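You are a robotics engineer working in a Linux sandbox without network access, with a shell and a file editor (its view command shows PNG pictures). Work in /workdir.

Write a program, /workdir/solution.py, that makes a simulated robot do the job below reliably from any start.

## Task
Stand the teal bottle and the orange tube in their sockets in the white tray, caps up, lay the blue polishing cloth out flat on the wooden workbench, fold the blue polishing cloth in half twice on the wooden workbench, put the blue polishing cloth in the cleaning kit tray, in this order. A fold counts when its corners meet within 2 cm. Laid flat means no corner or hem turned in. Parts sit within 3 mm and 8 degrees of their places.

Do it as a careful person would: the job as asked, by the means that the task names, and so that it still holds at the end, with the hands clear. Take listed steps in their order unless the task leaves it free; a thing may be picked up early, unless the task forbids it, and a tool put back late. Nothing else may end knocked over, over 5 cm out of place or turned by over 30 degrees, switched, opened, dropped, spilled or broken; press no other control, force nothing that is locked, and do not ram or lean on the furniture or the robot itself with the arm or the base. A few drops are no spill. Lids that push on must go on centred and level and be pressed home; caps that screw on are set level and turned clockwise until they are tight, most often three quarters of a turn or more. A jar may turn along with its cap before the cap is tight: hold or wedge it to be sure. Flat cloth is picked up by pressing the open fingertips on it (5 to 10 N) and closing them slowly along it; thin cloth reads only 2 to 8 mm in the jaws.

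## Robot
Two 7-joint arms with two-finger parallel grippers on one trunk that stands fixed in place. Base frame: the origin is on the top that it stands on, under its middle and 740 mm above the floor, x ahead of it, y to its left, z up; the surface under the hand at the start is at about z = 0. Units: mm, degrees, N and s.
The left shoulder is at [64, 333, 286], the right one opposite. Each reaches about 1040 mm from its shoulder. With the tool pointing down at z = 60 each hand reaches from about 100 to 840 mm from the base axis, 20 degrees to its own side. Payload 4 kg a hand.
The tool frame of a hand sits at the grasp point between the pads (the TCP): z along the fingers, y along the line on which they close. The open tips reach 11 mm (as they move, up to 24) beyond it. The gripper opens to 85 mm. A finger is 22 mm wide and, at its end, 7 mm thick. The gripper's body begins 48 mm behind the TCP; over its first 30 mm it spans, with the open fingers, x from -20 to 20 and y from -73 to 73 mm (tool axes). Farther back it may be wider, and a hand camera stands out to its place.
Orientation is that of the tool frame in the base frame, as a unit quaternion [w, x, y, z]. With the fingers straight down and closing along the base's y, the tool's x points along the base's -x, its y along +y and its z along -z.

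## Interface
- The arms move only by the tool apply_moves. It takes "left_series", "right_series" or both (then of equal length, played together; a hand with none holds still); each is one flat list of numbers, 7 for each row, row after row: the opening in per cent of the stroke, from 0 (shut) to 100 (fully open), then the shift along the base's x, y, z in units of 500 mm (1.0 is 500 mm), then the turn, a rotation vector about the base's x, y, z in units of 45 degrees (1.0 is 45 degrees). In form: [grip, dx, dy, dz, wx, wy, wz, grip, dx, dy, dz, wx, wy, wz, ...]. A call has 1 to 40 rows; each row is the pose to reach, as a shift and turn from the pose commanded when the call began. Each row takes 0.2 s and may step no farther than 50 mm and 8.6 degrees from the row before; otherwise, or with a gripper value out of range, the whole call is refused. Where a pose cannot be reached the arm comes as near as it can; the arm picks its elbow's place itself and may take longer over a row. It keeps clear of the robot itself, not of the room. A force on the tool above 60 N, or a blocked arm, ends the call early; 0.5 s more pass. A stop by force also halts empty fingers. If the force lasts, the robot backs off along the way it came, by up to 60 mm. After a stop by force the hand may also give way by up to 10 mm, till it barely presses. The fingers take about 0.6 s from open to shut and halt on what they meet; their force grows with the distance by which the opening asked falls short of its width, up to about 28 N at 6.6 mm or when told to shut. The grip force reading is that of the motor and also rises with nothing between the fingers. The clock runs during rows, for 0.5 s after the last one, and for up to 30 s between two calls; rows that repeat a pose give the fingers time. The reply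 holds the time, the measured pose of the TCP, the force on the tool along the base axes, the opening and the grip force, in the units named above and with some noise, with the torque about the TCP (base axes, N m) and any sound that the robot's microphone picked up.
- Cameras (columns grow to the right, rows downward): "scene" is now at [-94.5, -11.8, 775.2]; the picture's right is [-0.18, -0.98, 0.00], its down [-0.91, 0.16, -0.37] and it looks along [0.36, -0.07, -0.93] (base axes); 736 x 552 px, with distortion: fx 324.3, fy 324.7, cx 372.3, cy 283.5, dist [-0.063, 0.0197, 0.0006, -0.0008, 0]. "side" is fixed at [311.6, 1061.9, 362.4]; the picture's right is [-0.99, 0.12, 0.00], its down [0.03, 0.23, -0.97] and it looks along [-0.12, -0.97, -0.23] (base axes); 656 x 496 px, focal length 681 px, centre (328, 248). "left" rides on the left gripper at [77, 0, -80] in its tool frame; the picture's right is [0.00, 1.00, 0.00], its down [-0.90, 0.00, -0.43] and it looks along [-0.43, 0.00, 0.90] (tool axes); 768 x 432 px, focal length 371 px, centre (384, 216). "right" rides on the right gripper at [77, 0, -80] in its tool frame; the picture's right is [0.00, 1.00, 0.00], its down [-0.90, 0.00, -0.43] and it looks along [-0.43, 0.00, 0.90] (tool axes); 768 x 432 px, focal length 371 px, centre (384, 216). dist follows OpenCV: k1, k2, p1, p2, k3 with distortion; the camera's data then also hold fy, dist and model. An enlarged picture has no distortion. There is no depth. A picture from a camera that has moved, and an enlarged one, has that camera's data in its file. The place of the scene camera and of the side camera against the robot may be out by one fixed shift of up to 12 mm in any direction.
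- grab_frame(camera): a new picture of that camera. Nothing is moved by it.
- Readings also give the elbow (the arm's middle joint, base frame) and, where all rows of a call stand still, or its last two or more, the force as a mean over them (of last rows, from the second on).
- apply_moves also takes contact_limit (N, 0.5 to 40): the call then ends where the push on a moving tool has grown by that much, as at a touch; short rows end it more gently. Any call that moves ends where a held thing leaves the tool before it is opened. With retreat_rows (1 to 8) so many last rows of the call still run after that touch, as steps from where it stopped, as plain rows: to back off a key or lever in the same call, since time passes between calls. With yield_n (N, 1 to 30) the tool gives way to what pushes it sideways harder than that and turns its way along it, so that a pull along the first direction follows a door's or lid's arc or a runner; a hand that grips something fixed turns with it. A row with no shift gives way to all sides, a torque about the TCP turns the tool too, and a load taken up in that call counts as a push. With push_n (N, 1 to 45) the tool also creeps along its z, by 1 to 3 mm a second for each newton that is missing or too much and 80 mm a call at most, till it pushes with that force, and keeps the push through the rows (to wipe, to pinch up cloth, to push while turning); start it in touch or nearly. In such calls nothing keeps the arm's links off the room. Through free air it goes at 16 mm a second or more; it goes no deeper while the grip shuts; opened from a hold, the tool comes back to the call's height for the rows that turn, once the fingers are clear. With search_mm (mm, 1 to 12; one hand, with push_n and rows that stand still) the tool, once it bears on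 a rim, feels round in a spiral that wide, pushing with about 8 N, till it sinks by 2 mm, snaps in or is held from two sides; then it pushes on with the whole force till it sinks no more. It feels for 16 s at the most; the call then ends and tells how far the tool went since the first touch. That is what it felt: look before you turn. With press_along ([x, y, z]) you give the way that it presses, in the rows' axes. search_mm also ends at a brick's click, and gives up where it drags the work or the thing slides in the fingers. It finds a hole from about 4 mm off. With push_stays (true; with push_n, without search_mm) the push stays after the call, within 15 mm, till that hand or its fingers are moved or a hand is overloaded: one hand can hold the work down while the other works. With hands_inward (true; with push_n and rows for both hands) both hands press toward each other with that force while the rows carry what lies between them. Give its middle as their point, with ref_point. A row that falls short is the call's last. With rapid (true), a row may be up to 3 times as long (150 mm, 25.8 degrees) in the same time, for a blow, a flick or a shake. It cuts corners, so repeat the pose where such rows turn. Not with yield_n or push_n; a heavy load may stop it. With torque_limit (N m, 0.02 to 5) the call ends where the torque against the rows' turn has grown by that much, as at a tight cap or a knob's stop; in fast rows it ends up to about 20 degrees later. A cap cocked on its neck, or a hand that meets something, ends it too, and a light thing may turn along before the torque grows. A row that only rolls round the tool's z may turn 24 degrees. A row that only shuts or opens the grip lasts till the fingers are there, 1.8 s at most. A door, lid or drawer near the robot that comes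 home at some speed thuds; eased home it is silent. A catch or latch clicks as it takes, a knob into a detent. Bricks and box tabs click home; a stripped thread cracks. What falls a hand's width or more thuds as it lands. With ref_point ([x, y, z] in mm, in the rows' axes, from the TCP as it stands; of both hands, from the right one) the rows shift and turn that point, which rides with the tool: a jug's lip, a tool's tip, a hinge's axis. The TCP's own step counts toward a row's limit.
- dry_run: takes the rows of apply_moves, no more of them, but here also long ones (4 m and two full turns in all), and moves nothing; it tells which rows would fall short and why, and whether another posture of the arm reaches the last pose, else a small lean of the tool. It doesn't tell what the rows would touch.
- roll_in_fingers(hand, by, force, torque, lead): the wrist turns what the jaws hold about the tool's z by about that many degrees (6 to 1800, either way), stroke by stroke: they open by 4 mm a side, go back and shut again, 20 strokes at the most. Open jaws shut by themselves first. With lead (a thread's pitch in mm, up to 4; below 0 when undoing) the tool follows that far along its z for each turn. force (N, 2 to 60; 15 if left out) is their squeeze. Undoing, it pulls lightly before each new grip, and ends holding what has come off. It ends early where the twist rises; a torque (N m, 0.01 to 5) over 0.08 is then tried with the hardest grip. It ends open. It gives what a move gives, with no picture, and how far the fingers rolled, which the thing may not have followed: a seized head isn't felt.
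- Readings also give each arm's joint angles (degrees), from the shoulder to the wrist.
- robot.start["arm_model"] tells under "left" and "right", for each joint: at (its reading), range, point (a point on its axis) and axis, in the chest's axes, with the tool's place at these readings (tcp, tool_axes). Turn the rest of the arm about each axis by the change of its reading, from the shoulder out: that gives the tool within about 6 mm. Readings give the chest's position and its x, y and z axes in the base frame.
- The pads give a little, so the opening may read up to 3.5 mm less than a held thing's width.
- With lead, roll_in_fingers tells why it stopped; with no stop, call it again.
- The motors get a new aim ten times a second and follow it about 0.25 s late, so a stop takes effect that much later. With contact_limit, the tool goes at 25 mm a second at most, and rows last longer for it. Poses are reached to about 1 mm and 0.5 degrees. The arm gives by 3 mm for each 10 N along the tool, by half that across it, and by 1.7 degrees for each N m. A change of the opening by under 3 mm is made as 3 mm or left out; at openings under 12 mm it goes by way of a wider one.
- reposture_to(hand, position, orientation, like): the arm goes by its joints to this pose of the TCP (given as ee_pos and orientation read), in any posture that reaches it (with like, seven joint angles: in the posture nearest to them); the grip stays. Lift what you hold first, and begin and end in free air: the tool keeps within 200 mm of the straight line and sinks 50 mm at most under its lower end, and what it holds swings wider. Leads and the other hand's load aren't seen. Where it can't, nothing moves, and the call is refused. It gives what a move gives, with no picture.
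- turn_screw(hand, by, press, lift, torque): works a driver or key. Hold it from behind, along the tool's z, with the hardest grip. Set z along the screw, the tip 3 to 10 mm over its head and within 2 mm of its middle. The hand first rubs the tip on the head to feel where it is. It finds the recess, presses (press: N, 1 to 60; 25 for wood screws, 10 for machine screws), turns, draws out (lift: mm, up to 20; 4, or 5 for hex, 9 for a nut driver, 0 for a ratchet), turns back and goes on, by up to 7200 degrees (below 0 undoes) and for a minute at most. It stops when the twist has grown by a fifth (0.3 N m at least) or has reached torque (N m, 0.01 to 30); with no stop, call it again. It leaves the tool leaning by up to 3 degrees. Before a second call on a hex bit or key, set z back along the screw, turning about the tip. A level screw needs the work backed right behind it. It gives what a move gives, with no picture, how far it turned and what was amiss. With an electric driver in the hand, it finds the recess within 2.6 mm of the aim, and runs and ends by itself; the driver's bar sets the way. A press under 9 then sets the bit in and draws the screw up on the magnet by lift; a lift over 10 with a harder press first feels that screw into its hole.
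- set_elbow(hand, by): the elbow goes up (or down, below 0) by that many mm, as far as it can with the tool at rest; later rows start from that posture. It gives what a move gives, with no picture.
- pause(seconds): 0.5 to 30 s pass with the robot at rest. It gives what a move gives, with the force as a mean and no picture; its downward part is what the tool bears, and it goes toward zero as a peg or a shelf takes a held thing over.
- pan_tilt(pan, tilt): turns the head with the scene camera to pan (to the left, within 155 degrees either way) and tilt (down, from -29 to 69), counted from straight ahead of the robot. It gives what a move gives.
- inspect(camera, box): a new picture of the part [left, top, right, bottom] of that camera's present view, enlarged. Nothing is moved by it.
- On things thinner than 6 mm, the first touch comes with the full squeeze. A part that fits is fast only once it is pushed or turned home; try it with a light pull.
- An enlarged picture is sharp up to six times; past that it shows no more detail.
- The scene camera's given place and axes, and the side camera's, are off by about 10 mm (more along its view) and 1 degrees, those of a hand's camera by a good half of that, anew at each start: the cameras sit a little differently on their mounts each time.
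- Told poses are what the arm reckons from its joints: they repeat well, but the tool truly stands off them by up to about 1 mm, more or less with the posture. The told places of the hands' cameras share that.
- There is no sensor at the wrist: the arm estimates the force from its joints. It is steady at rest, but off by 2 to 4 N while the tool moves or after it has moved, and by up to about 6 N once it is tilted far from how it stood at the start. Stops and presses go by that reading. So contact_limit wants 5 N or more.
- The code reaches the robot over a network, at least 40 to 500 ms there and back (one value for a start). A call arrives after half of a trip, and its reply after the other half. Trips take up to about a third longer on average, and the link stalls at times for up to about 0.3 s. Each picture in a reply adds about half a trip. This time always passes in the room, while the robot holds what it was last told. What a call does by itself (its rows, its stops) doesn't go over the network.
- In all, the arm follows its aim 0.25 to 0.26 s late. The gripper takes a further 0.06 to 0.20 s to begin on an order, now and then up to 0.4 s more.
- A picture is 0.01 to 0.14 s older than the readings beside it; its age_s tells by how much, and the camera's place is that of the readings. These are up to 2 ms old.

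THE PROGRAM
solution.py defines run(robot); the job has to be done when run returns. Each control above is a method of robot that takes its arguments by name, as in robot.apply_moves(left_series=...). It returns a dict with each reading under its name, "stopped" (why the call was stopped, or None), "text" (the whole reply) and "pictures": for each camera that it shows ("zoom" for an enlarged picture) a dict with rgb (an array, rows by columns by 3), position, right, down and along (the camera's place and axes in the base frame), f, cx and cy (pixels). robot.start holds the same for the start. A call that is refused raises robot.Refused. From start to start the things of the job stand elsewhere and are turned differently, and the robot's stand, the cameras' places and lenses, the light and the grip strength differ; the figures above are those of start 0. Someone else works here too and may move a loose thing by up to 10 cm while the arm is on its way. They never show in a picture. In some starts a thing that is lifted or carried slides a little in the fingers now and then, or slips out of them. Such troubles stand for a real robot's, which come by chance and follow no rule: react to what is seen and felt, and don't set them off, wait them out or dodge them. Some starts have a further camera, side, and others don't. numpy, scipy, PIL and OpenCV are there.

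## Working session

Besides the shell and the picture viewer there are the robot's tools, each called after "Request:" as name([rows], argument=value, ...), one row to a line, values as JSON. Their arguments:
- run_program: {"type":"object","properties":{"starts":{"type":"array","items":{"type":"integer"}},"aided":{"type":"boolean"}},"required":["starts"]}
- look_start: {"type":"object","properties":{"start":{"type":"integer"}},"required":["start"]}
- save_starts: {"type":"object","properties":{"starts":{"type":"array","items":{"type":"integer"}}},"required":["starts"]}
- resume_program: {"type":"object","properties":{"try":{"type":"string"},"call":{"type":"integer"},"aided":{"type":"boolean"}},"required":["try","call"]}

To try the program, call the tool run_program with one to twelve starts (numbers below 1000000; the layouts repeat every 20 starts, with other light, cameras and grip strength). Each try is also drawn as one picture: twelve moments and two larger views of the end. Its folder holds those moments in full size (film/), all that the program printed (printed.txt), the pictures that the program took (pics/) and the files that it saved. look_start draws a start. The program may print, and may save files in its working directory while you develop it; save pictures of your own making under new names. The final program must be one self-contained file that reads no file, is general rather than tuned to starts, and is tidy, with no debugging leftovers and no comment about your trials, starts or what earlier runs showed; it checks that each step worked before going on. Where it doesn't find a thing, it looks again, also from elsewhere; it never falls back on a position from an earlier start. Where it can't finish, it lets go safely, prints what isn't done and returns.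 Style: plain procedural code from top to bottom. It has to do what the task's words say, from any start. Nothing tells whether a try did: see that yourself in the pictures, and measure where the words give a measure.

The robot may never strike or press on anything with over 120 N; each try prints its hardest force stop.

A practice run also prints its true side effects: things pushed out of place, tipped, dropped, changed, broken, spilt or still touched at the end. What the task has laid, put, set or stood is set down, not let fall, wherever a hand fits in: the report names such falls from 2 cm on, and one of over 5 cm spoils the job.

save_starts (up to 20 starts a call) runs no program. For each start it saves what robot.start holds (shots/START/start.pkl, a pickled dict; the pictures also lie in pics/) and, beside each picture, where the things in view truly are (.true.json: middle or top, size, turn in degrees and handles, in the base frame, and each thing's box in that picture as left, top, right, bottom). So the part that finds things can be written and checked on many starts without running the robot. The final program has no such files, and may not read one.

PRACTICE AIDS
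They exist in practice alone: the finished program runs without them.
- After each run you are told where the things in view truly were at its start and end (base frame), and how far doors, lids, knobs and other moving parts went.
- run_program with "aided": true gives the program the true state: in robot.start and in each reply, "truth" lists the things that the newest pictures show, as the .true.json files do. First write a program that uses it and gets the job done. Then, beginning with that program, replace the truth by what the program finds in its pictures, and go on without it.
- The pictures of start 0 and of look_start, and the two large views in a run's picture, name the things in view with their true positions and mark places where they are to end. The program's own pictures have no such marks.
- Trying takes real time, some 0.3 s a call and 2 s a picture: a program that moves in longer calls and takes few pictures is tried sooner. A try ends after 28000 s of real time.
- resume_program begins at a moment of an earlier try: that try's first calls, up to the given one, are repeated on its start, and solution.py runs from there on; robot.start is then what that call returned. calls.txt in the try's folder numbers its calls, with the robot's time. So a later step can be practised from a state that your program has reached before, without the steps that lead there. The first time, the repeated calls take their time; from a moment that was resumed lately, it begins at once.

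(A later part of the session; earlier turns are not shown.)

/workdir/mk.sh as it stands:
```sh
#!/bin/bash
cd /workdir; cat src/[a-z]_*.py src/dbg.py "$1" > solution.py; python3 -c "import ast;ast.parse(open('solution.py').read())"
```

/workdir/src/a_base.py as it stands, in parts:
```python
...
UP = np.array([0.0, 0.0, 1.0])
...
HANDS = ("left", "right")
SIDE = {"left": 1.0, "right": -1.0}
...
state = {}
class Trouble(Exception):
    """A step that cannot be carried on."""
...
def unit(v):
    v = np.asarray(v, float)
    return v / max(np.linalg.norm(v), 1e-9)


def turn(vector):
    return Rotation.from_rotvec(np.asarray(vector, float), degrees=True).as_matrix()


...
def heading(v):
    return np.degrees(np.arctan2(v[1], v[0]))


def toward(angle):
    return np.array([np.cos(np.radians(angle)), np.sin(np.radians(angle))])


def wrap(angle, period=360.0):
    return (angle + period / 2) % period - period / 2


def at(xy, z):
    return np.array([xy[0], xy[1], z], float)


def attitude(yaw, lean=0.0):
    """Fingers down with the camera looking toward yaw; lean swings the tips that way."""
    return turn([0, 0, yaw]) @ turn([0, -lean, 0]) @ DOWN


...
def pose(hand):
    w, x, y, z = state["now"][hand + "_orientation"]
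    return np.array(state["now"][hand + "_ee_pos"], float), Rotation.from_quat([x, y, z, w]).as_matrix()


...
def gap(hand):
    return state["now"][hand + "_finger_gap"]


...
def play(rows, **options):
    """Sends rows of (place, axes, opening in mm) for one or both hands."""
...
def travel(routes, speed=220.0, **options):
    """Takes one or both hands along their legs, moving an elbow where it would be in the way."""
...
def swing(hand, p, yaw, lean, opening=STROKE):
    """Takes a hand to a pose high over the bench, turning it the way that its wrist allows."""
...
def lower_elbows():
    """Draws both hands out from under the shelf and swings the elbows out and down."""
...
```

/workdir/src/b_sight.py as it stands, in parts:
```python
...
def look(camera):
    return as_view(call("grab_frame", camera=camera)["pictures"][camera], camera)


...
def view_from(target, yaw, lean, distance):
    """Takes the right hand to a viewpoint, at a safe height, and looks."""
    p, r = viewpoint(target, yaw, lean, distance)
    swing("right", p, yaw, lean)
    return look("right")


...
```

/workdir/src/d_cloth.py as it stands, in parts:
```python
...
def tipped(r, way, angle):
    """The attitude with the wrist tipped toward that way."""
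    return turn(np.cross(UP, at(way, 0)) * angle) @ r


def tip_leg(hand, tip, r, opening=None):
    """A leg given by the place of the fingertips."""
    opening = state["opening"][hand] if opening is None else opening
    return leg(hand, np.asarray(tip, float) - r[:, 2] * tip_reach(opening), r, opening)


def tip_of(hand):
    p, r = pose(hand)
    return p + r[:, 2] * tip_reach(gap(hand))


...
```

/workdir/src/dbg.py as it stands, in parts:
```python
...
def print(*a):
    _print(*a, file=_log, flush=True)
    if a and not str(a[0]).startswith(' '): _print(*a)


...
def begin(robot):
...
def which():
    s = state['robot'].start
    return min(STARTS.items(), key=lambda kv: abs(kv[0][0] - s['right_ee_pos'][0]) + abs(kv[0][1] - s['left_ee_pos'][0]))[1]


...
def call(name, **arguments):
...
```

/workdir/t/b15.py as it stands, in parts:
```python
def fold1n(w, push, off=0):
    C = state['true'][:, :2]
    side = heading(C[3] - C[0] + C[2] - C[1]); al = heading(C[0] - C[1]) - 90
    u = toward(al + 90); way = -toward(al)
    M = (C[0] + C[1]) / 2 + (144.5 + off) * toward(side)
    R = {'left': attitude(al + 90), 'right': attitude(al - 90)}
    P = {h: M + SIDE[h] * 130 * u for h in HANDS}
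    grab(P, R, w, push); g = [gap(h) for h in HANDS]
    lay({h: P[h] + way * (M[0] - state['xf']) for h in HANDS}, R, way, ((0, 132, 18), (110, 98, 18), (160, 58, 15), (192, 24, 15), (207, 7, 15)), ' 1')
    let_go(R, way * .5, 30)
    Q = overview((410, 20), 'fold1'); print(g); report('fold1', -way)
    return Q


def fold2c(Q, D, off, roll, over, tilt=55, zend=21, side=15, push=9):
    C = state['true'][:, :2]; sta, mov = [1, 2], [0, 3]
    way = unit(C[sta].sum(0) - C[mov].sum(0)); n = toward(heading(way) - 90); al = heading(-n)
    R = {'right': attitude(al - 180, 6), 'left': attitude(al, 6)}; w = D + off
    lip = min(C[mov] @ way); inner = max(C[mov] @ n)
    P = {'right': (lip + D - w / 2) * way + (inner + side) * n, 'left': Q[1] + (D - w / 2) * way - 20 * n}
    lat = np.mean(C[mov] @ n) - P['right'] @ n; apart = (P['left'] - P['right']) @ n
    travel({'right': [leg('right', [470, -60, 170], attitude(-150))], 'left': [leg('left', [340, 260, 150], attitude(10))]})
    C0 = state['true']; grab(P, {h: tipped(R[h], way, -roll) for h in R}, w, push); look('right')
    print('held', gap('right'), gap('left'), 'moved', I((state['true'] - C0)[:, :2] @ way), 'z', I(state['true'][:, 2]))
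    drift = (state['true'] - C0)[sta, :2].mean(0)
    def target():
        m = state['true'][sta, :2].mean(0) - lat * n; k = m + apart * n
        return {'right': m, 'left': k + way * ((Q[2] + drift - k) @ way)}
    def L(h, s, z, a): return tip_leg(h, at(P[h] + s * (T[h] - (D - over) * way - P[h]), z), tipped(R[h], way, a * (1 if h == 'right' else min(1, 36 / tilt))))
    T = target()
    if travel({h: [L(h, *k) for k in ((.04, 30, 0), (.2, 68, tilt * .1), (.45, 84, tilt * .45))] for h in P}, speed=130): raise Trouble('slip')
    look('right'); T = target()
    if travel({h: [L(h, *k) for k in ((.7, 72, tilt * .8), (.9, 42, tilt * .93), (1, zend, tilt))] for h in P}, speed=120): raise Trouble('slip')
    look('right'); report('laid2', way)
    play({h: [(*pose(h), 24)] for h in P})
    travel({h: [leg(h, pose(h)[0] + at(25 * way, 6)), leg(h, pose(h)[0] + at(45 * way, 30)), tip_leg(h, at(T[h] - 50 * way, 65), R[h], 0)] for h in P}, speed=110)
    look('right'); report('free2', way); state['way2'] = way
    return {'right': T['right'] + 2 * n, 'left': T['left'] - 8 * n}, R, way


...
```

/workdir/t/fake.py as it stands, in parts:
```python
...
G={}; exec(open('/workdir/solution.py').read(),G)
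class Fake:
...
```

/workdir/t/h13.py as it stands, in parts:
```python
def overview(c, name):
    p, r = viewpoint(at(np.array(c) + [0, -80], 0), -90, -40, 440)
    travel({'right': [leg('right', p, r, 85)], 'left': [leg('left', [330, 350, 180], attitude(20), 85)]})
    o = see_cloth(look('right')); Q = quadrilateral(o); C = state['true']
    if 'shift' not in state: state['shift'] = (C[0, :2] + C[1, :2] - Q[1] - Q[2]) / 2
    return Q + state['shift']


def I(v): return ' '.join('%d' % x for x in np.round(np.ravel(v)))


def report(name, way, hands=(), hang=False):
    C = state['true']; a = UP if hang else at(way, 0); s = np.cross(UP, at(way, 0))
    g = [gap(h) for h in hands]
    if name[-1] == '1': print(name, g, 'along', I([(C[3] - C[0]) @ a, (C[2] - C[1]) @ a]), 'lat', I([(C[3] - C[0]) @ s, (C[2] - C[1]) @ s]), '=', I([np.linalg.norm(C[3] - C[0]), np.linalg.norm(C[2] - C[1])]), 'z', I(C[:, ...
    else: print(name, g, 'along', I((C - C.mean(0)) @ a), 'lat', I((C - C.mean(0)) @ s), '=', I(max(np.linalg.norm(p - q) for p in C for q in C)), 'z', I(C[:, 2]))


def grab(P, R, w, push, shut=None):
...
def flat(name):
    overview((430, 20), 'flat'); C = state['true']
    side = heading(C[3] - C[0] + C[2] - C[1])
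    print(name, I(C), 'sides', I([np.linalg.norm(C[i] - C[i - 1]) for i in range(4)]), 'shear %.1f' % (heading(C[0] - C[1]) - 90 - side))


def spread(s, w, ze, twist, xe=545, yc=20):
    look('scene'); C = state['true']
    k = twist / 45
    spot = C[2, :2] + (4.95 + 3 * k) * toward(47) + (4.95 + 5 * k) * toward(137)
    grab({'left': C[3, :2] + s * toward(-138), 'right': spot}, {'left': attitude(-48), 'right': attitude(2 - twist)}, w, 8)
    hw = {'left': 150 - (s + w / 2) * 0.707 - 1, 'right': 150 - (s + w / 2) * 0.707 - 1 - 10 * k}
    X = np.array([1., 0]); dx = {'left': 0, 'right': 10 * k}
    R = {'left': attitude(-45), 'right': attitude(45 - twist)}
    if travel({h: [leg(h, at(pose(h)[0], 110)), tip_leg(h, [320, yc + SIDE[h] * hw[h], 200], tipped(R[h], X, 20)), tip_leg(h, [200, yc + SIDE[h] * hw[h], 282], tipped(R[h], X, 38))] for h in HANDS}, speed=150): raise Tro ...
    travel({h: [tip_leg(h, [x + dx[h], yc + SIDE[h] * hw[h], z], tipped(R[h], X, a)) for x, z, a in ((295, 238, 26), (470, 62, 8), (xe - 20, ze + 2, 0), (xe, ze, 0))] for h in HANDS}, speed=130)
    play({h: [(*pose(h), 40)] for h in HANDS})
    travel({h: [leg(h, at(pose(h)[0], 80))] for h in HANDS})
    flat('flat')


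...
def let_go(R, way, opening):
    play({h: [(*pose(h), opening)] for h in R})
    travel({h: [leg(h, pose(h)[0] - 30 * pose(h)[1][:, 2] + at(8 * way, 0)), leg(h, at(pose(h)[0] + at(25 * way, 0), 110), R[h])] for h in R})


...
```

View /workdir/v/a.png

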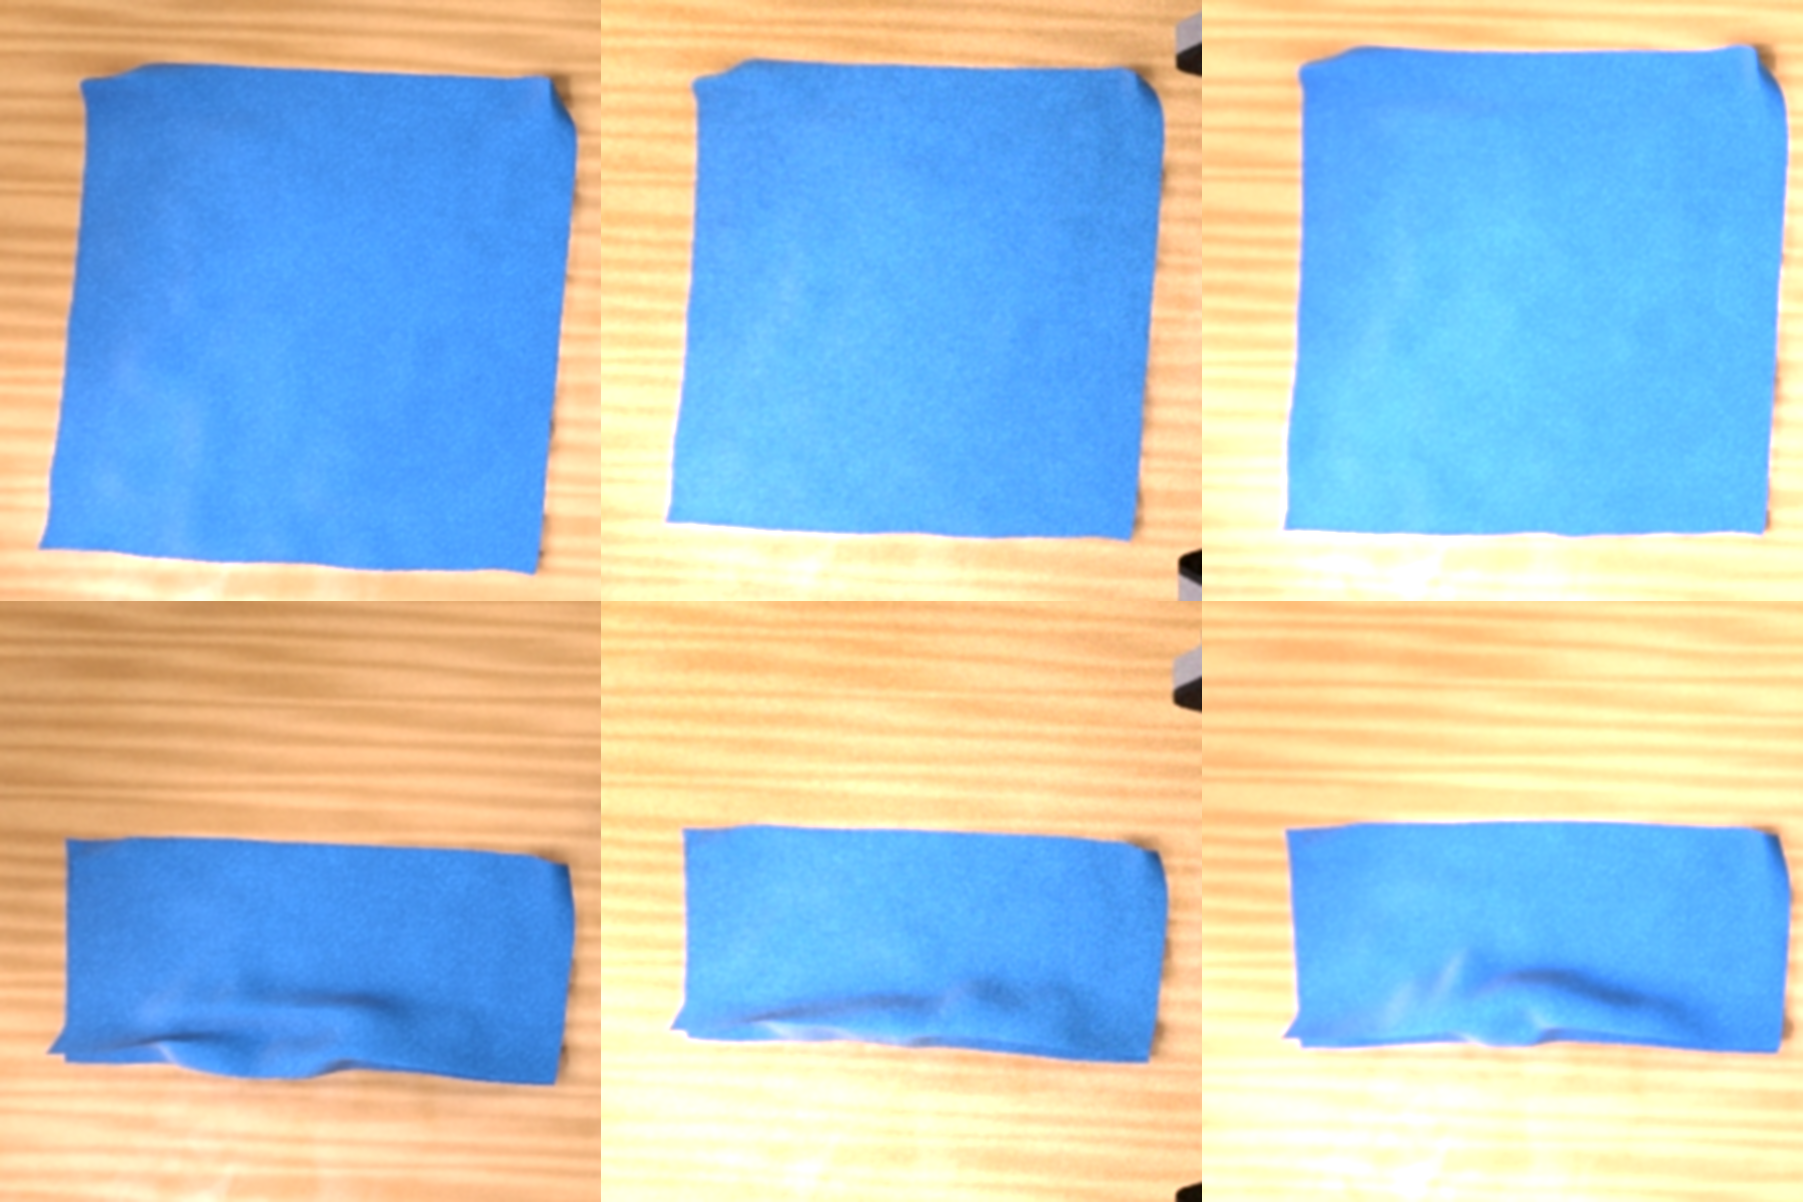

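```bash
cd /workdir; for r in 029 019; do for d in runs/${r}_start{0,1,2,4}; do echo $d; grep -v '^ ' $d/printed.txt | grep -v -E 'fold|tray|TROUB|hang|held|half' | cut -c1-150; done; done; sed -n '/def unshear/,/^def /p' t/b13.py; grep -n -i -B2 -A14 'diag' t/s5.py | head -60; for r in 007 009 015 016 018; do grep -h TRUTH runs/${r}_start*/log.txt runs/${r}_start*/printed.txt 2>/dev/null | grep -E 'open 0\.9|open 1' | head -4; done
```

```text
runs/029_start0
V (6, (68, 9, (0, 0), (0, 0)), ('R', 42, 8, 30, 26))
flat 295 189 2 280 -101 7 564 -113 1 572 156 1 sides 279 290 284 269 shear 1.6
pull None 30 28 F -3 5 diag 372 368
unsheared 303 169 1 281 -100 9 545 -106 1 576 153 1 sides 273 270 264 261 shear -2.3
[2.0, 10.5]
shift -18 -4
laid2 [] along 0 12 9 -22 lat 42 2 -28 -18 = 77 z 7 9 39 8
runs/029_start1
V (14, (68, 9, (0, 0), (0, 0)), ('R', 42, 8, 30, 26))
flat 295 188 1 284 -102 7 572 -113 1 572 160 1 sides 278 290 288 273 shear 1.8
pull None 29 29 F -3 4 diag 371 370
unsheared 303 170 1 290 -98 10 555 -104 1 576 168 1 sides 273 268 265 273 shear -1.9
[1.9, 7.6]
shift 0 -2
laid2 [] along 23 8 9 -41 lat 34 24 -30 -28 = 89 z 1 32 39 1
runs/029_start2
V (24, (68, 9, (0, 0), (0, 0)), ('R', 42, 8, 30, 26))
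flat 294 189 4 276 -100 7 561 -113 1 570 155 2 sides 278 290 285 268 shear 1.2
pull None 29 29 F -2 3 diag 372 373
unsheared 303 169 5 282 -92 11 547 -112 1 573 158 1 sides 270 262 266 271 shear -1.3
[2.4, 1.9]
shift 1 -1
laid2 [] along -25 6 56 -38 lat 73 11 -50 -34 = 147 z 1 45 4 1
runs/029_start4
V (0, (76, 9, (0, -8), (0, 4.5)), (66, 18))
flat 290 178 3 284 -111 6 569 -113 1 570 154 1 sides 281 289 285 267 shear 1.4
[3.2, 9.7]
drag -40 31 35 -29
runs/019_start0
V (False, 0.5, (60, 10, 1, 'noz'), (1, 42, 66, 10))
flat 291 178 1 286 -111 7 567 -124 1 570 156 1 sides 280 289 281 280 shear 2.6
drag -28 26 24 -25
layn [] along 21 8 -12 -16 lat 13 3 9 -25 = 52 z 1 11 8 1
layo [] along 35 0 -16 -19 lat 8 4 12 -23 = 63 z 1 19 4 1
drag 24 27 28 26
t 154.6
runs/019_start1
V (True, 0.5, (70, 10, 1, 'noz'), (1, 42, 66, 10))
flat 296 183 1 286 -104 7 566 -121 1 574 157 2 sides 279 287 281 278 shear 2.4
pulled 298 185 1 282 -108 2 566 -122 1 591 162 1
unsheared 298 185 1 284 -106 5 566 -122 1 588 161 1 sides 291 291 282 284 shear 1.2
drag -33 31 32 -34
layn [] along 19 2 -22 2 lat 28 0 -20 -7 = 63 z 1 10 3 1
layo [] along 42 4 -25 -22 lat 32 18 -30 -20 = 93 z 1 13 14 1
drag 27 35 8 10
t 155.9
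runs/019_start2
V (False, 0.5, (60, 10, -1, 'zon'), (-1, 42, 66, 10))
flat 288 181 5 282 -108 7 565 -123 1 567 159 1 sides 280 289 283 282 shear 2.6
drag 31 -28 -25 23
layz [] along -12 51 -14 -25 lat -10 29 -26 8 = 86 z 13 3 1 10
layo [] along -14 55 -15 -27 lat -12 33 -28 7 = 93 z 9 2 1 8
drag 39 15 36 37
t 146.9
runs/019_start4
V (False, 0.5, (70, 10, 1, 'zon'), (1, 48, 78, 10))
flat 292 178 1 285 -110 7 566 -124 1 572 156 1 sides 281 288 281 280 shear 2.3
drag -37 33 33 -30
layz [] along 11 -1 -1 -9 lat 2 -9 19 -13 = 34 z 1 9 7 1
layo [] along 30 -12 -7 -11 lat -2 -6 21 -13 = 44 z 1 11 8 1
drag 29 33 33 29
t 162.7
def unshear(F):
    C = state['true'][:, :2]; d = unit(C[3] - C[1]); a = heading(d) - 90
    nip({'left': (C[3], -d, 40, 56, attitude(a)), 'right': (C[1], d, 40, 56, attitude(a))})
    travel({h: [leg(h, pose(h)[0] + UP * 18)] for h in HANDS})
    P = {h: pose(h)[0] for h in HANDS}
    s = travel({h: [leg(h, P[h] + SIDE[h] * at(d, 0) * 30)] for h in HANDS}, 20, contact_limit=F)
    call('pause', seconds=2); look('scene'); C = state['true']
    print('pull', str(s)[:30], I([np.linalg.norm(pose(h)[0] - P[h]) for h in HANDS]), 'F', I([force(h)[:2] @ d for h in HANDS]), 'diag', I([np.linalg.norm(C[3] - C[1]), np.linalg.norm(C[2] - C[0])]))
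    play({h: [(*pose(h), 40)] for h in HANDS})
    travel({h: [leg(h, at(pose(h)[0], 90))] for h in HANDS})
    flat('unsheared')


def fold2m(Q, w, inset):
TRUTH [[314, 167, 1], [324, -124, 6], [591, -119, 1], [584, 167, 1]] open 0.92 top 18.0
TRUTH [[314, 167, 1], [324, -124, 6], [591, -119, 1], [584, 167, 1]] open 0.92 top 18.0
TRUTH [[314, 167, 1], [324, -124, 6], [591, -119, 1], [584, 167, 1]] open 0.92 top 18.0
TRUTH [[332, 196, 1], [309, -94, 6], [583, -126, 1], [596, 163, 1]] open 0.95 top 20.0
  TRUTH [[281, 179, 4], [273, -111, 6], [539, -122, 3], [553, 155, 1]] open 0.96 top 16.0
  TRUTH [[339, 179, 1], [269, -100, 7], [555, -123, 1], [551, 155, 2]] open 0.91 top 19.0
  TRUTH [[276, 185, 2], [266, -103, 6], [554, -114, 1], [551, 157, 1]] open 0.95 top 13.0
  TRUTH [[283, 181, 2], [271, -106, 6], [548, -115, 10], [549, 149, 1]] open 0.94 top 13.0
  TRUTH [[273, 174, 2], [271, -116, 7], [553, -123, 1], [551, 155, 2]] open 0.96 top 13.0
  TRUTH [[282, 181, 2], [272, -108, 6], [557, -124, 1], [560, 156, 2]] open 0.97 top 15.0
  TRUTH [[281, 184, 2], [267, -105, 7], [550, -123, 1], [553, 155, 2]] open 0.96 top 15.0
  TRUTH [[306, 177, 1], [273, -110, 6], [558, -121, 1], [560, 156, 2]] open 0.96 top 17.0
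```

```bash
cd /workdir; cat t/fake5.py; python3 - <<'E'
s=open('t/h13.py').read()
s=s.replace("def spread(s, w, ze, twist, xe=545, yc=20):","def spread(s, w, ze, twist, xe=545, yc=20, slant=0):")
s=s.replace("""    travel({h: [tip_leg(h, [x + dx[h], yc + SIDE[h] * hw[h], z], tipped(R[h], X, a)) for x, z, a in ((295""","""    if slant:
        c, sn = toward(slant)
        if travel({h: [tip_leg(h, [200, yc + SIDE[h] * hw[h] * c, 312 - (h == 'right') * 2 * hw[h] * sn], turn([slant * .3, 0, 0]) @ tipped(R[h], X, 45))] * 3 + [tip_leg(h, [200, yc + SIDE[h] * hw[h], 282], tipped(R[h], X, 38))] for h in HANDS}, speed=150): raise Trouble('slip')
    travel({h: [tip_leg(h, [x + dx[h], yc + SIDE[h] * hw[h], z], tipped(R[h], X, a)) for x, z, a in ((295""")
s=s.replace("""    overview((430, 20), 'flat'); C = state['true']
""","""    Q = overview((430, 20), 'flat'); C = state['true']
    print('seen shear %.1f' % (heading(Q[0] + Q[1] - Q[2] - Q[3]) - 90 - heading(Q[0] + Q[3] - Q[1] - Q[2])))
""")
open('t/h14.py','w').write(s)
b=open('t/b15.py').read()
f1=b[b.index('def fold1n'):b.index('def fold2c')]
open('t/b16.py','w').write('\n\n'+f1+'''def side():
    try: call('grab_frame', camera='side')
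    except state['robot'].Refused: look('scene')


def fold2s(Q, w, push, v, sign, iron, shut=0):
    u = unit(Q[0] + Q[1] - Q[2] - Q[3]); n = toward(heading(u) - 90); way = sign * u
    yaw = heading(n) - (180 if sign < 0 else 0); R = {'right': attitude(yaw)}; h = 'right'
    M = Q.mean(0); far = (Q[0] + Q[3]) / 2; P = M + n * ((far - M) @ n - 72 + v)
    swing(h, at(M, 150), yaw, 0, w)
    if iron:
        O = M + n * ((far - M) @ n - 132)
        travel({h: [tip_leg(h, at(O, 50), R[h], 24), tip_leg(h, at(O, 3), R[h], 24), tip_leg(h, at(O, 3), R[h], 24), tip_leg(h, at(O, 50), R[h], 24)]}, speed=120)
    C0 = state['true']; grab({h: P}, R, w, push, {h: shut}); look('right')
    print('held', gap(h), 'moved', I((state['true'] - C0)[:, :2] @ way))
    path = ((0, 140, 20), (110, 102, 20), (160, 60, 17), (192, 26, 15), (207, 8, 15))
    end = P + way * (90 if sign > 0 else 110)
    def L(s, z, a): return tip_leg(h, at(end + (s - 207) * way, z), tipped(R[h], way, a))
    if travel({h: [tip_leg(h, at(P, 145), R[h]), L(*path[0])]}, speed=140): raise Trouble('slip')
    side(); report('hang2', way, hang=True)
    if travel({h: [L(*k) for k in path[1:]]}, speed=110): raise Trouble('slip')
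    look('right'); report('laid2', way)
    let_go(R, way * .5, 34)
    Q = overview((410, 20), 'fold2'); report('fold2', way); state['way2'] = way
    return Q


def nip1(c, d, D, w, r, push, roll):
    h = 'right'
    def row(o):
        a = np.degrees(np.arctan2(roll, max(o, 14) + 7)); rr = tipped(r, -d, a)
        inner = at(c + D * d, 0); half = unit(np.cross(rr[:, 2], np.cross(at(-d, 0), rr[:, 2]))) * o / 2
        return inner + half, rr
    p0, r0 = row(w)
    travel({h: [tip_leg(h, p0 + 60 * UP, r0, w), tip_leg(h, p0 + 10 * UP, r0, w)]})
    base = pose(h)[0] + r0[:, 2] * 14
    F = [1, 1, 1, 1, .8, .6, .4, .24, 0, 0, 0]; G = [1, 1, 1, .8, .6, .4, .24, .1, .1, .1, .1]
    play({h: [(base + row(g * w)[0] - p0 - row(g * w)[1][:, 2] * 14, row(g * w)[1], f * w) for f, g in zip(F, G)]}, push_n=push)


def to_tray6(Q, kind, D, roll, centre):
    C0 = state['true']; S = C0[:, :2].mean(0); way2 = state['way2']; h = 'right'
    if max(np.linalg.norm(p - q) for p in C0 for q in C0) > 50: return
    i = int(np.argmin(np.linalg.norm(Q - S, axis=1)))
    M, K = sorted((Q[i - 1], Q[(i + 1) % 4]), key=lambda p: p @ way2)
    if kind == 'S':
        lead = unit(Q[i] - Q.mean(0)); c = S + lead * (max(C0[:, :2] @ lead) - S @ lead); way = unit([1, -1]); L0 = 205
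    else:
        e = M if kind == 'H' else K; along = unit(e - Q[i]); lead = toward(heading(along) + 90); lead *= np.sign(lead @ (Q[i] - Q.mean(0)))
        c = Q[i] + 62 * along; way = np.array([1., 0]); L0 = 145
    spin = wrap(heading(way) - heading(lead)); w = D + 10
    yaw = min((heading(lead) + 90 + k * 180 for k in (-2, -1, 0, 1)), key=lambda y: max(abs(y + 80), abs(y + spin + 80)))
    swing(h, at(c, 150), yaw, 0, w)
    nip1(c, -lead, D, w, attitude(yaw), 10, roll)
    look('right'); print('held', gap(h)); report('pinch3', way2)
    tail = L0 + 10 - D; R = attitude(yaw + spin); x0 = -150 if kind != 'S' else -110
    def L(x, z, a): return tip_leg(h, at(centre + x * way, z), tipped(R, way, a))
    t = tip_of(h)[:2]
    if travel({h: [tip_leg(h, at(t - 25 * lead, 70), attitude(yaw)), tip_leg(h, at(t - 30 * lead, tail + 60), attitude(yaw)), tip_leg(h, at((t + centre + x0 * way) / 2, tail + 60), tipped(attitude(yaw + spin / 2), way, 10)), L(x0, tail + 60, 22), L(x0, tail + 20, 25)]}, speed=150): raise Trouble('slip')
    side(); report('hang3', way, hang=True)
    if travel({h: [L(-65, tail + 12 - 40 * (kind == 'S'), 25), L(L0 / 2 - 32 - D, tail * .5, 25), L(L0 / 2 + 4 - D, 16, 20)]}, speed=110): raise Trouble('slip')
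    let_go({h: R}, way * .3, 36)
    view_from(at(centre, 0), -60, -20, 330)
    C = state['true'][:, :2]; c, s = toward(-spin); C = (C - C.mean(0)) @ np.array([[c, s], [-s, c]]) + S
    state['true'] = np.c_[C, state['true'][:, 2]]; report('tray2', way2)


ORDER = [0, 1, 2, 4, 5, 6, 7, 8, 9, 10, 11, 12]
WALL = 660


def run(robot):
    begin(robot)
    i = ORDER.index(which())
    v = ((0, 30)[i % 2], ((68, 10, 0), (68, 10, 15), (78, 12, 8))[i % 3] + ((1, -1)[i // 2 % 2], i >= 6),
         (('H', 42, 2.5), ('H', 58, 2.5), ('F', 42, 2.5), ('S', 52, 2.5))[i // 3 % 4 if i % 3 else 0])
    print('V', v)
    try:
        lower_elbows(); state['xf'] = 352
        spread(7, 54, 24, 25, slant=v[0])
        Q = fold1n(68, 9)
        Q = fold2s(Q, *v[1])
        to_tray6(Q, *v[2], np.array([340., -353]))
    except Trouble as e:
        print('TROUBLE', e)
''')
E
cat t/h14.py t/b16.py > t/s16.py; ./mk.sh t/s16.py
```

```text
import sys; sys.path.insert(0,'/workdir/t')
from fake import *
def sq(x0,x1,y0,y1): return np.array([[x1,y1],[x0,y1],[x0,y0],[x1,y0]],float)
Qs=[sq(280,570,-112,175),sq(325,470,-110,175),sq(325,470,-90,55)]
Ts=[[[296,189,0],[281,-99,0],[563,-111,0],[573,156,0]],[[477,180,8],[462,-100,8],[468,-104,12],[480,167,4]],[[466,-88,0]]*4]
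G['see_cloth']=lambda v:0
f=Fake(int(sys.argv[1]),[[[296,162,13],[351,89,1],[385,-76,1],[431,176,1]]]*2)
def quad(o):
    f.truths=[Ts.pop(0)]; G['state']['true']=np.array(f.truths[0],float); return Qs.pop(0)
G['quadrilateral']=quad
G['state']['shift']=0
G['run'](f)
print(round(f.t),{h:np.round(G["joints"](h)).tolist() for h in G["HANDS"]})
```

```bash
cd /workdir; cat > t/fake6.py <<'E'
import sys; sys.path.insert(0,'/workdir/t')
from fake import *
def sq(x0,x1,y0,y1): return np.array([[x1,y1],[x0,y1],[x0,y0],[x1,y0]],float)
k=int(sys.argv[1]); i=G['ORDER'].index(k); sg=(1,-1)[i//2%2]
Qs=[sq(280,570,-112,175),sq(325,470,-110,175),sq(325,470,5,150) if sg>0 else sq(325,470,-110,35)]
Ts=[[[296,189,0],[281,-99,0],[563,-111,0],[573,156,0]],[[477,180,8],[462,-100,8],[468,-104,12],[480,167,4]],[[466,8 if sg>0 else 32,0]]*4]
G['see_cloth']=lambda v:0
f=Fake(k,[[[296,162,13],[351,89,1],[385,-76,1],[431,176,1]]]*2)
def quad(o):
    f.truths=[Ts.pop(0)]; G['state']['true']=np.array(f.truths[0],float); return Qs.pop(0)
G['quadrilateral']=quad
G['state']['shift']=0
G['run'](f)
print(round(f.t),{h:np.round(G["joints"](h)).tolist() for h in G["HANDS"]})
E
cd /tmp; for k in 0 1 2 4 5 6 7 8 9 10 11 12; do python3 /workdir/t/fake6.py $k 2>&1 | grep -E '^V|TROUB|Error|line|^[0-9]|SHORT|clash|near' | cut -c1-200; done
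```

```text
V (0, (68, 10, 0, 1, False), ('H', 42, 2.5))
112 {'left': [-53.0, 72.0, -120.0, 126.0, 57.0, 101.0, 78.0], 'right': [-57.0, 83.0, -128.0, 109.0, 50.0, 111.0, 51.0]}
V (30, (68, 10, 15, 1, False), ('H', 42, 2.5))
119 {'left': [-53.0, 71.0, -119.0, 126.0, 57.0, 101.0, 79.0], 'right': [-58.0, 82.0, -127.0, 109.0, 49.0, 109.0, 52.0]}
V (0, (78, 12, 8, -1, False), ('H', 42, 2.5))
110 {'left': [-53.0, 72.0, -120.0, 126.0, 57.0, 101.0, 78.0], 'right': [-59.0, 80.0, -124.0, 109.0, 49.0, 107.0, 54.0]}
V (30, (68, 10, 0, -1, False), ('H', 42, 2.5))
112 {'left': [-53.0, 71.0, -119.0, 126.0, 57.0, 101.0, 79.0], 'right': [-59.0, 80.0, -124.0, 109.0, 49.0, 107.0, 54.0]}
V (0, (68, 10, 15, 1, False), ('H', 58, 2.5))
116 {'left': [-53.0, 72.0, -120.0, 126.0, 57.0, 101.0, 78.0], 'right': [-58.0, 81.0, -125.0, 109.0, 49.0, 108.0, 53.0]}
V (30, (78, 12, 8, 1, False), ('H', 58, 2.5))
117 {'left': [-53.0, 71.0, -119.0, 126.0, 57.0, 101.0, 79.0], 'right': [-57.0, 83.0, -128.0, 109.0, 50.0, 111.0, 51.0]}
V (0, (68, 10, 0, -1, True), ('H', 42, 2.5))
112 {'left': [-53.0, 72.0, -120.0, 126.0, 57.0, 101.0, 78.0], 'right': [-59.0, 80.0, -124.0, 109.0, 49.0, 107.0, 54.0]}
V (30, (68, 10, 15, -1, True), ('F', 42, 2.5))
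116 {'left': [-53.0, 71.0, -119.0, 126.0, 57.0, 101.0, 79.0], 'right': [-58.0, 81.0, -126.0, 109.0, 49.0, 109.0, 52.0]}
V (0, (78, 12, 8, 1, True), ('F', 42, 2.5))
110 {'left': [-53.0, 72.0, -120.0, 126.0, 57.0, 101.0, 78.0], 'right': [-57.0, 82.0, -128.0, 109.0, 50.0, 110.0, 51.0]}
V (30, (68, 10, 0, 1, True), ('H', 42, 2.5))
118 {'left': [-53.0, 71.0, -119.0, 126.0, 57.0, 101.0, 79.0], 'right': [-57.0, 82.0, -128.0, 109.0, 50.0, 110.0, 51.0]}
V (0, (68, 10, 15, -1, True), ('S', 52, 2.5))
TROUBLE an arm has no way to its next pose
101 {'left': [-53.0, 72.0, -120.0, 126.0, 57.0, 101.0, 78.0], 'right': [2.0, 67.0, -103.0, 88.0, 66.0, 102.0, 39.0]}
V (30, (78, 12, 8, -1, True), ('S', 52, 2.5))
TROUBLE an arm has no way to its next pose
104 {'left': [-53.0, 71.0, -119.0, 126.0, 57.0, 101.0, 79.0], 'right': [2.0, 67.0, -103.0, 88.0, 67.0, 102.0, 39.0]}
```

```bash
cd /workdir; sed -i "s/x0 = -150 if kind != 'S' else -110/x0 = -150 if kind != 'S' else -100/; s/tipped(attitude(yaw + spin \/ 2), way, 10)), L(x0, tail + 60, 22), L(x0, tail + 20, 25)/tipped(attitude(yaw + spin \/ 2), way, 14)), L(x0, tail + 60, 27), L(x0, tail + 20, 28)/" t/b16.py; cat t/h14.py t/b16.py > t/s16.py; ./mk.sh t/s16.py; cd /tmp; for k in 0 2 8 9 11 12; do python3 /workdir/t/fake6.py $k 2>&1 | grep -E '^V|TROUB|Error|line|^[0-9]|SHORT|clash|near' | cut -c1-200; done; python3 /workdir/t/fake6.py 11 | tail -12; tail -12 log.txt
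```

```text
V (0, (68, 10, 0, 1, False), ('H', 42, 2.5))
112 {'left': [-53.0, 72.0, -120.0, 126.0, 57.0, 101.0, 78.0], 'right': [-57.0, 83.0, -128.0, 109.0, 50.0, 111.0, 51.0]}
V (0, (78, 12, 8, -1, False), ('H', 42, 2.5))
110 {'left': [-53.0, 72.0, -120.0, 126.0, 57.0, 101.0, 78.0], 'right': [-60.0, 79.0, -123.0, 109.0, 48.0, 106.0, 55.0]}
V (30, (68, 10, 15, -1, True), ('F', 42, 2.5))
116 {'left': [-53.0, 71.0, -119.0, 126.0, 57.0, 101.0, 79.0], 'right': [-58.0, 81.0, -126.0, 109.0, 49.0, 108.0, 53.0]}
V (0, (78, 12, 8, 1, True), ('F', 42, 2.5))
110 {'left': [-53.0, 72.0, -120.0, 126.0, 57.0, 101.0, 78.0], 'right': [-57.0, 82.0, -127.0, 109.0, 49.0, 110.0, 51.0]}
V (0, (68, 10, 15, -1, True), ('S', 52, 2.5))
TROUBLE an arm has no way to its next pose
101 {'left': [-53.0, 72.0, -120.0, 126.0, 57.0, 101.0, 78.0], 'right': [2.0, 67.0, -103.0, 88.0, 66.0, 102.0, 39.0]}
V (30, (78, 12, 8, -1, True), ('S', 52, 2.5))
TROUBLE an arm has no way to its next pose
104 {'left': [-53.0, 71.0, -119.0, 126.0, 57.0, 101.0, 79.0], 'right': [2.0, 67.0, -103.0, 88.0, 67.0, 102.0, 39.0]}
seen shear 0.0
flat 296 189 0 281 -99 0 563 -111 0 573 156 0 sides 279 288 282 267 shear 1.6
[2.3, 2.3]
fold1 [] along 4 6 lat -13 -4 = 14 8 z 8 8 12 4
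held 2.3 moved 0 0 0 0
hang2 [] along 0 0 4 -4 lat 5 -10 -4 8 = 284 z 8 8 12 4
laid2 [] along -144 136 140 -131 lat 5 -10 -4 8 = 284 z 8 8 12 4
fold2 [] along 0 0 0 0 lat 0 0 0 0 = 0 z 0 0 0 0
held 2.3
pinch3 [] along 0 0 0 0 lat 0 0 0 0 = 0 z 0 0 0 0
TROUBLE an arm has no way to its next pose
101 {'left': [-53.0, 72.0, -120.0, 126.0, 57.0, 101.0, 78.0], 'right': [2.0, 67.0, -103.0, 88.0, 66.0, 102.0, 39.0]}
  t88 r p[413 -96 110] g34.0 F[0 0 0] el517 
  t91 r p[ 410 -177  315] g85.0 F[0 0 0] el376 l p[330 350 180] g85.0 F[0 0 0] el423 
  TRUTH [[477, 180, 8], [462, -100, 8], [468, -104, 12], [480, 167, 4]] open 0 top 0
fold2 [] along 0 0 0 0 lat 0 0 0 0 = 0 z 0 0 0 0
  t94 r p[466  32 150] g62.0 F[0 0 0] el406 
  t95 r p[452  18  27] g62.0 F[0 0 0] el333 
  t98 r p[433  -1  28] g2.3 F[0 0 0] el333 
  TRUTH [[466, 32, 0], [466, 32, 0], [466, 32, 0], [466, 32, 0]] open 0 top 0
held 2.3
pinch3 [] along 0 0 0 0 lat 0 0 0 0 = 0 z 0 0 0 0
  t101 r p[410 -24 221] g2.3 F[0 0 0] el457 
TROUBLE an arm has no way to its next pose
```

```bash
cd /workdir; python3 - <<'E'
s=open('t/b16.py').read()
s=s.replace("tail + 60","min(tail + 60, 200)")
open('t/b16.py','w').write(s)
E
cat t/h14.py t/b16.py > t/s16.py; ./mk.sh t/s16.py; cd /tmp; for k in 11 12; do python3 /workdir/t/fake6.py $k 2>&1 | grep -E '^V|TROUB|Error|line|^[0-9]|SHORT|clash|near' | cut -c1-200; done
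```

```text
V (0, (68, 10, 15, -1, True), ('S', 52, 2.5))
112 {'left': [-53.0, 72.0, -120.0, 126.0, 57.0, 101.0, 78.0], 'right': [-58.0, 81.0, -126.0, 109.0, 49.0, 109.0, 53.0]}
V (30, (78, 12, 8, -1, True), ('S', 52, 2.5))
115 {'left': [-53.0, 71.0, -119.0, 126.0, 57.0, 101.0, 79.0], 'right': [-58.0, 81.0, -126.0, 109.0, 49.0, 109.0, 53.0]}
```

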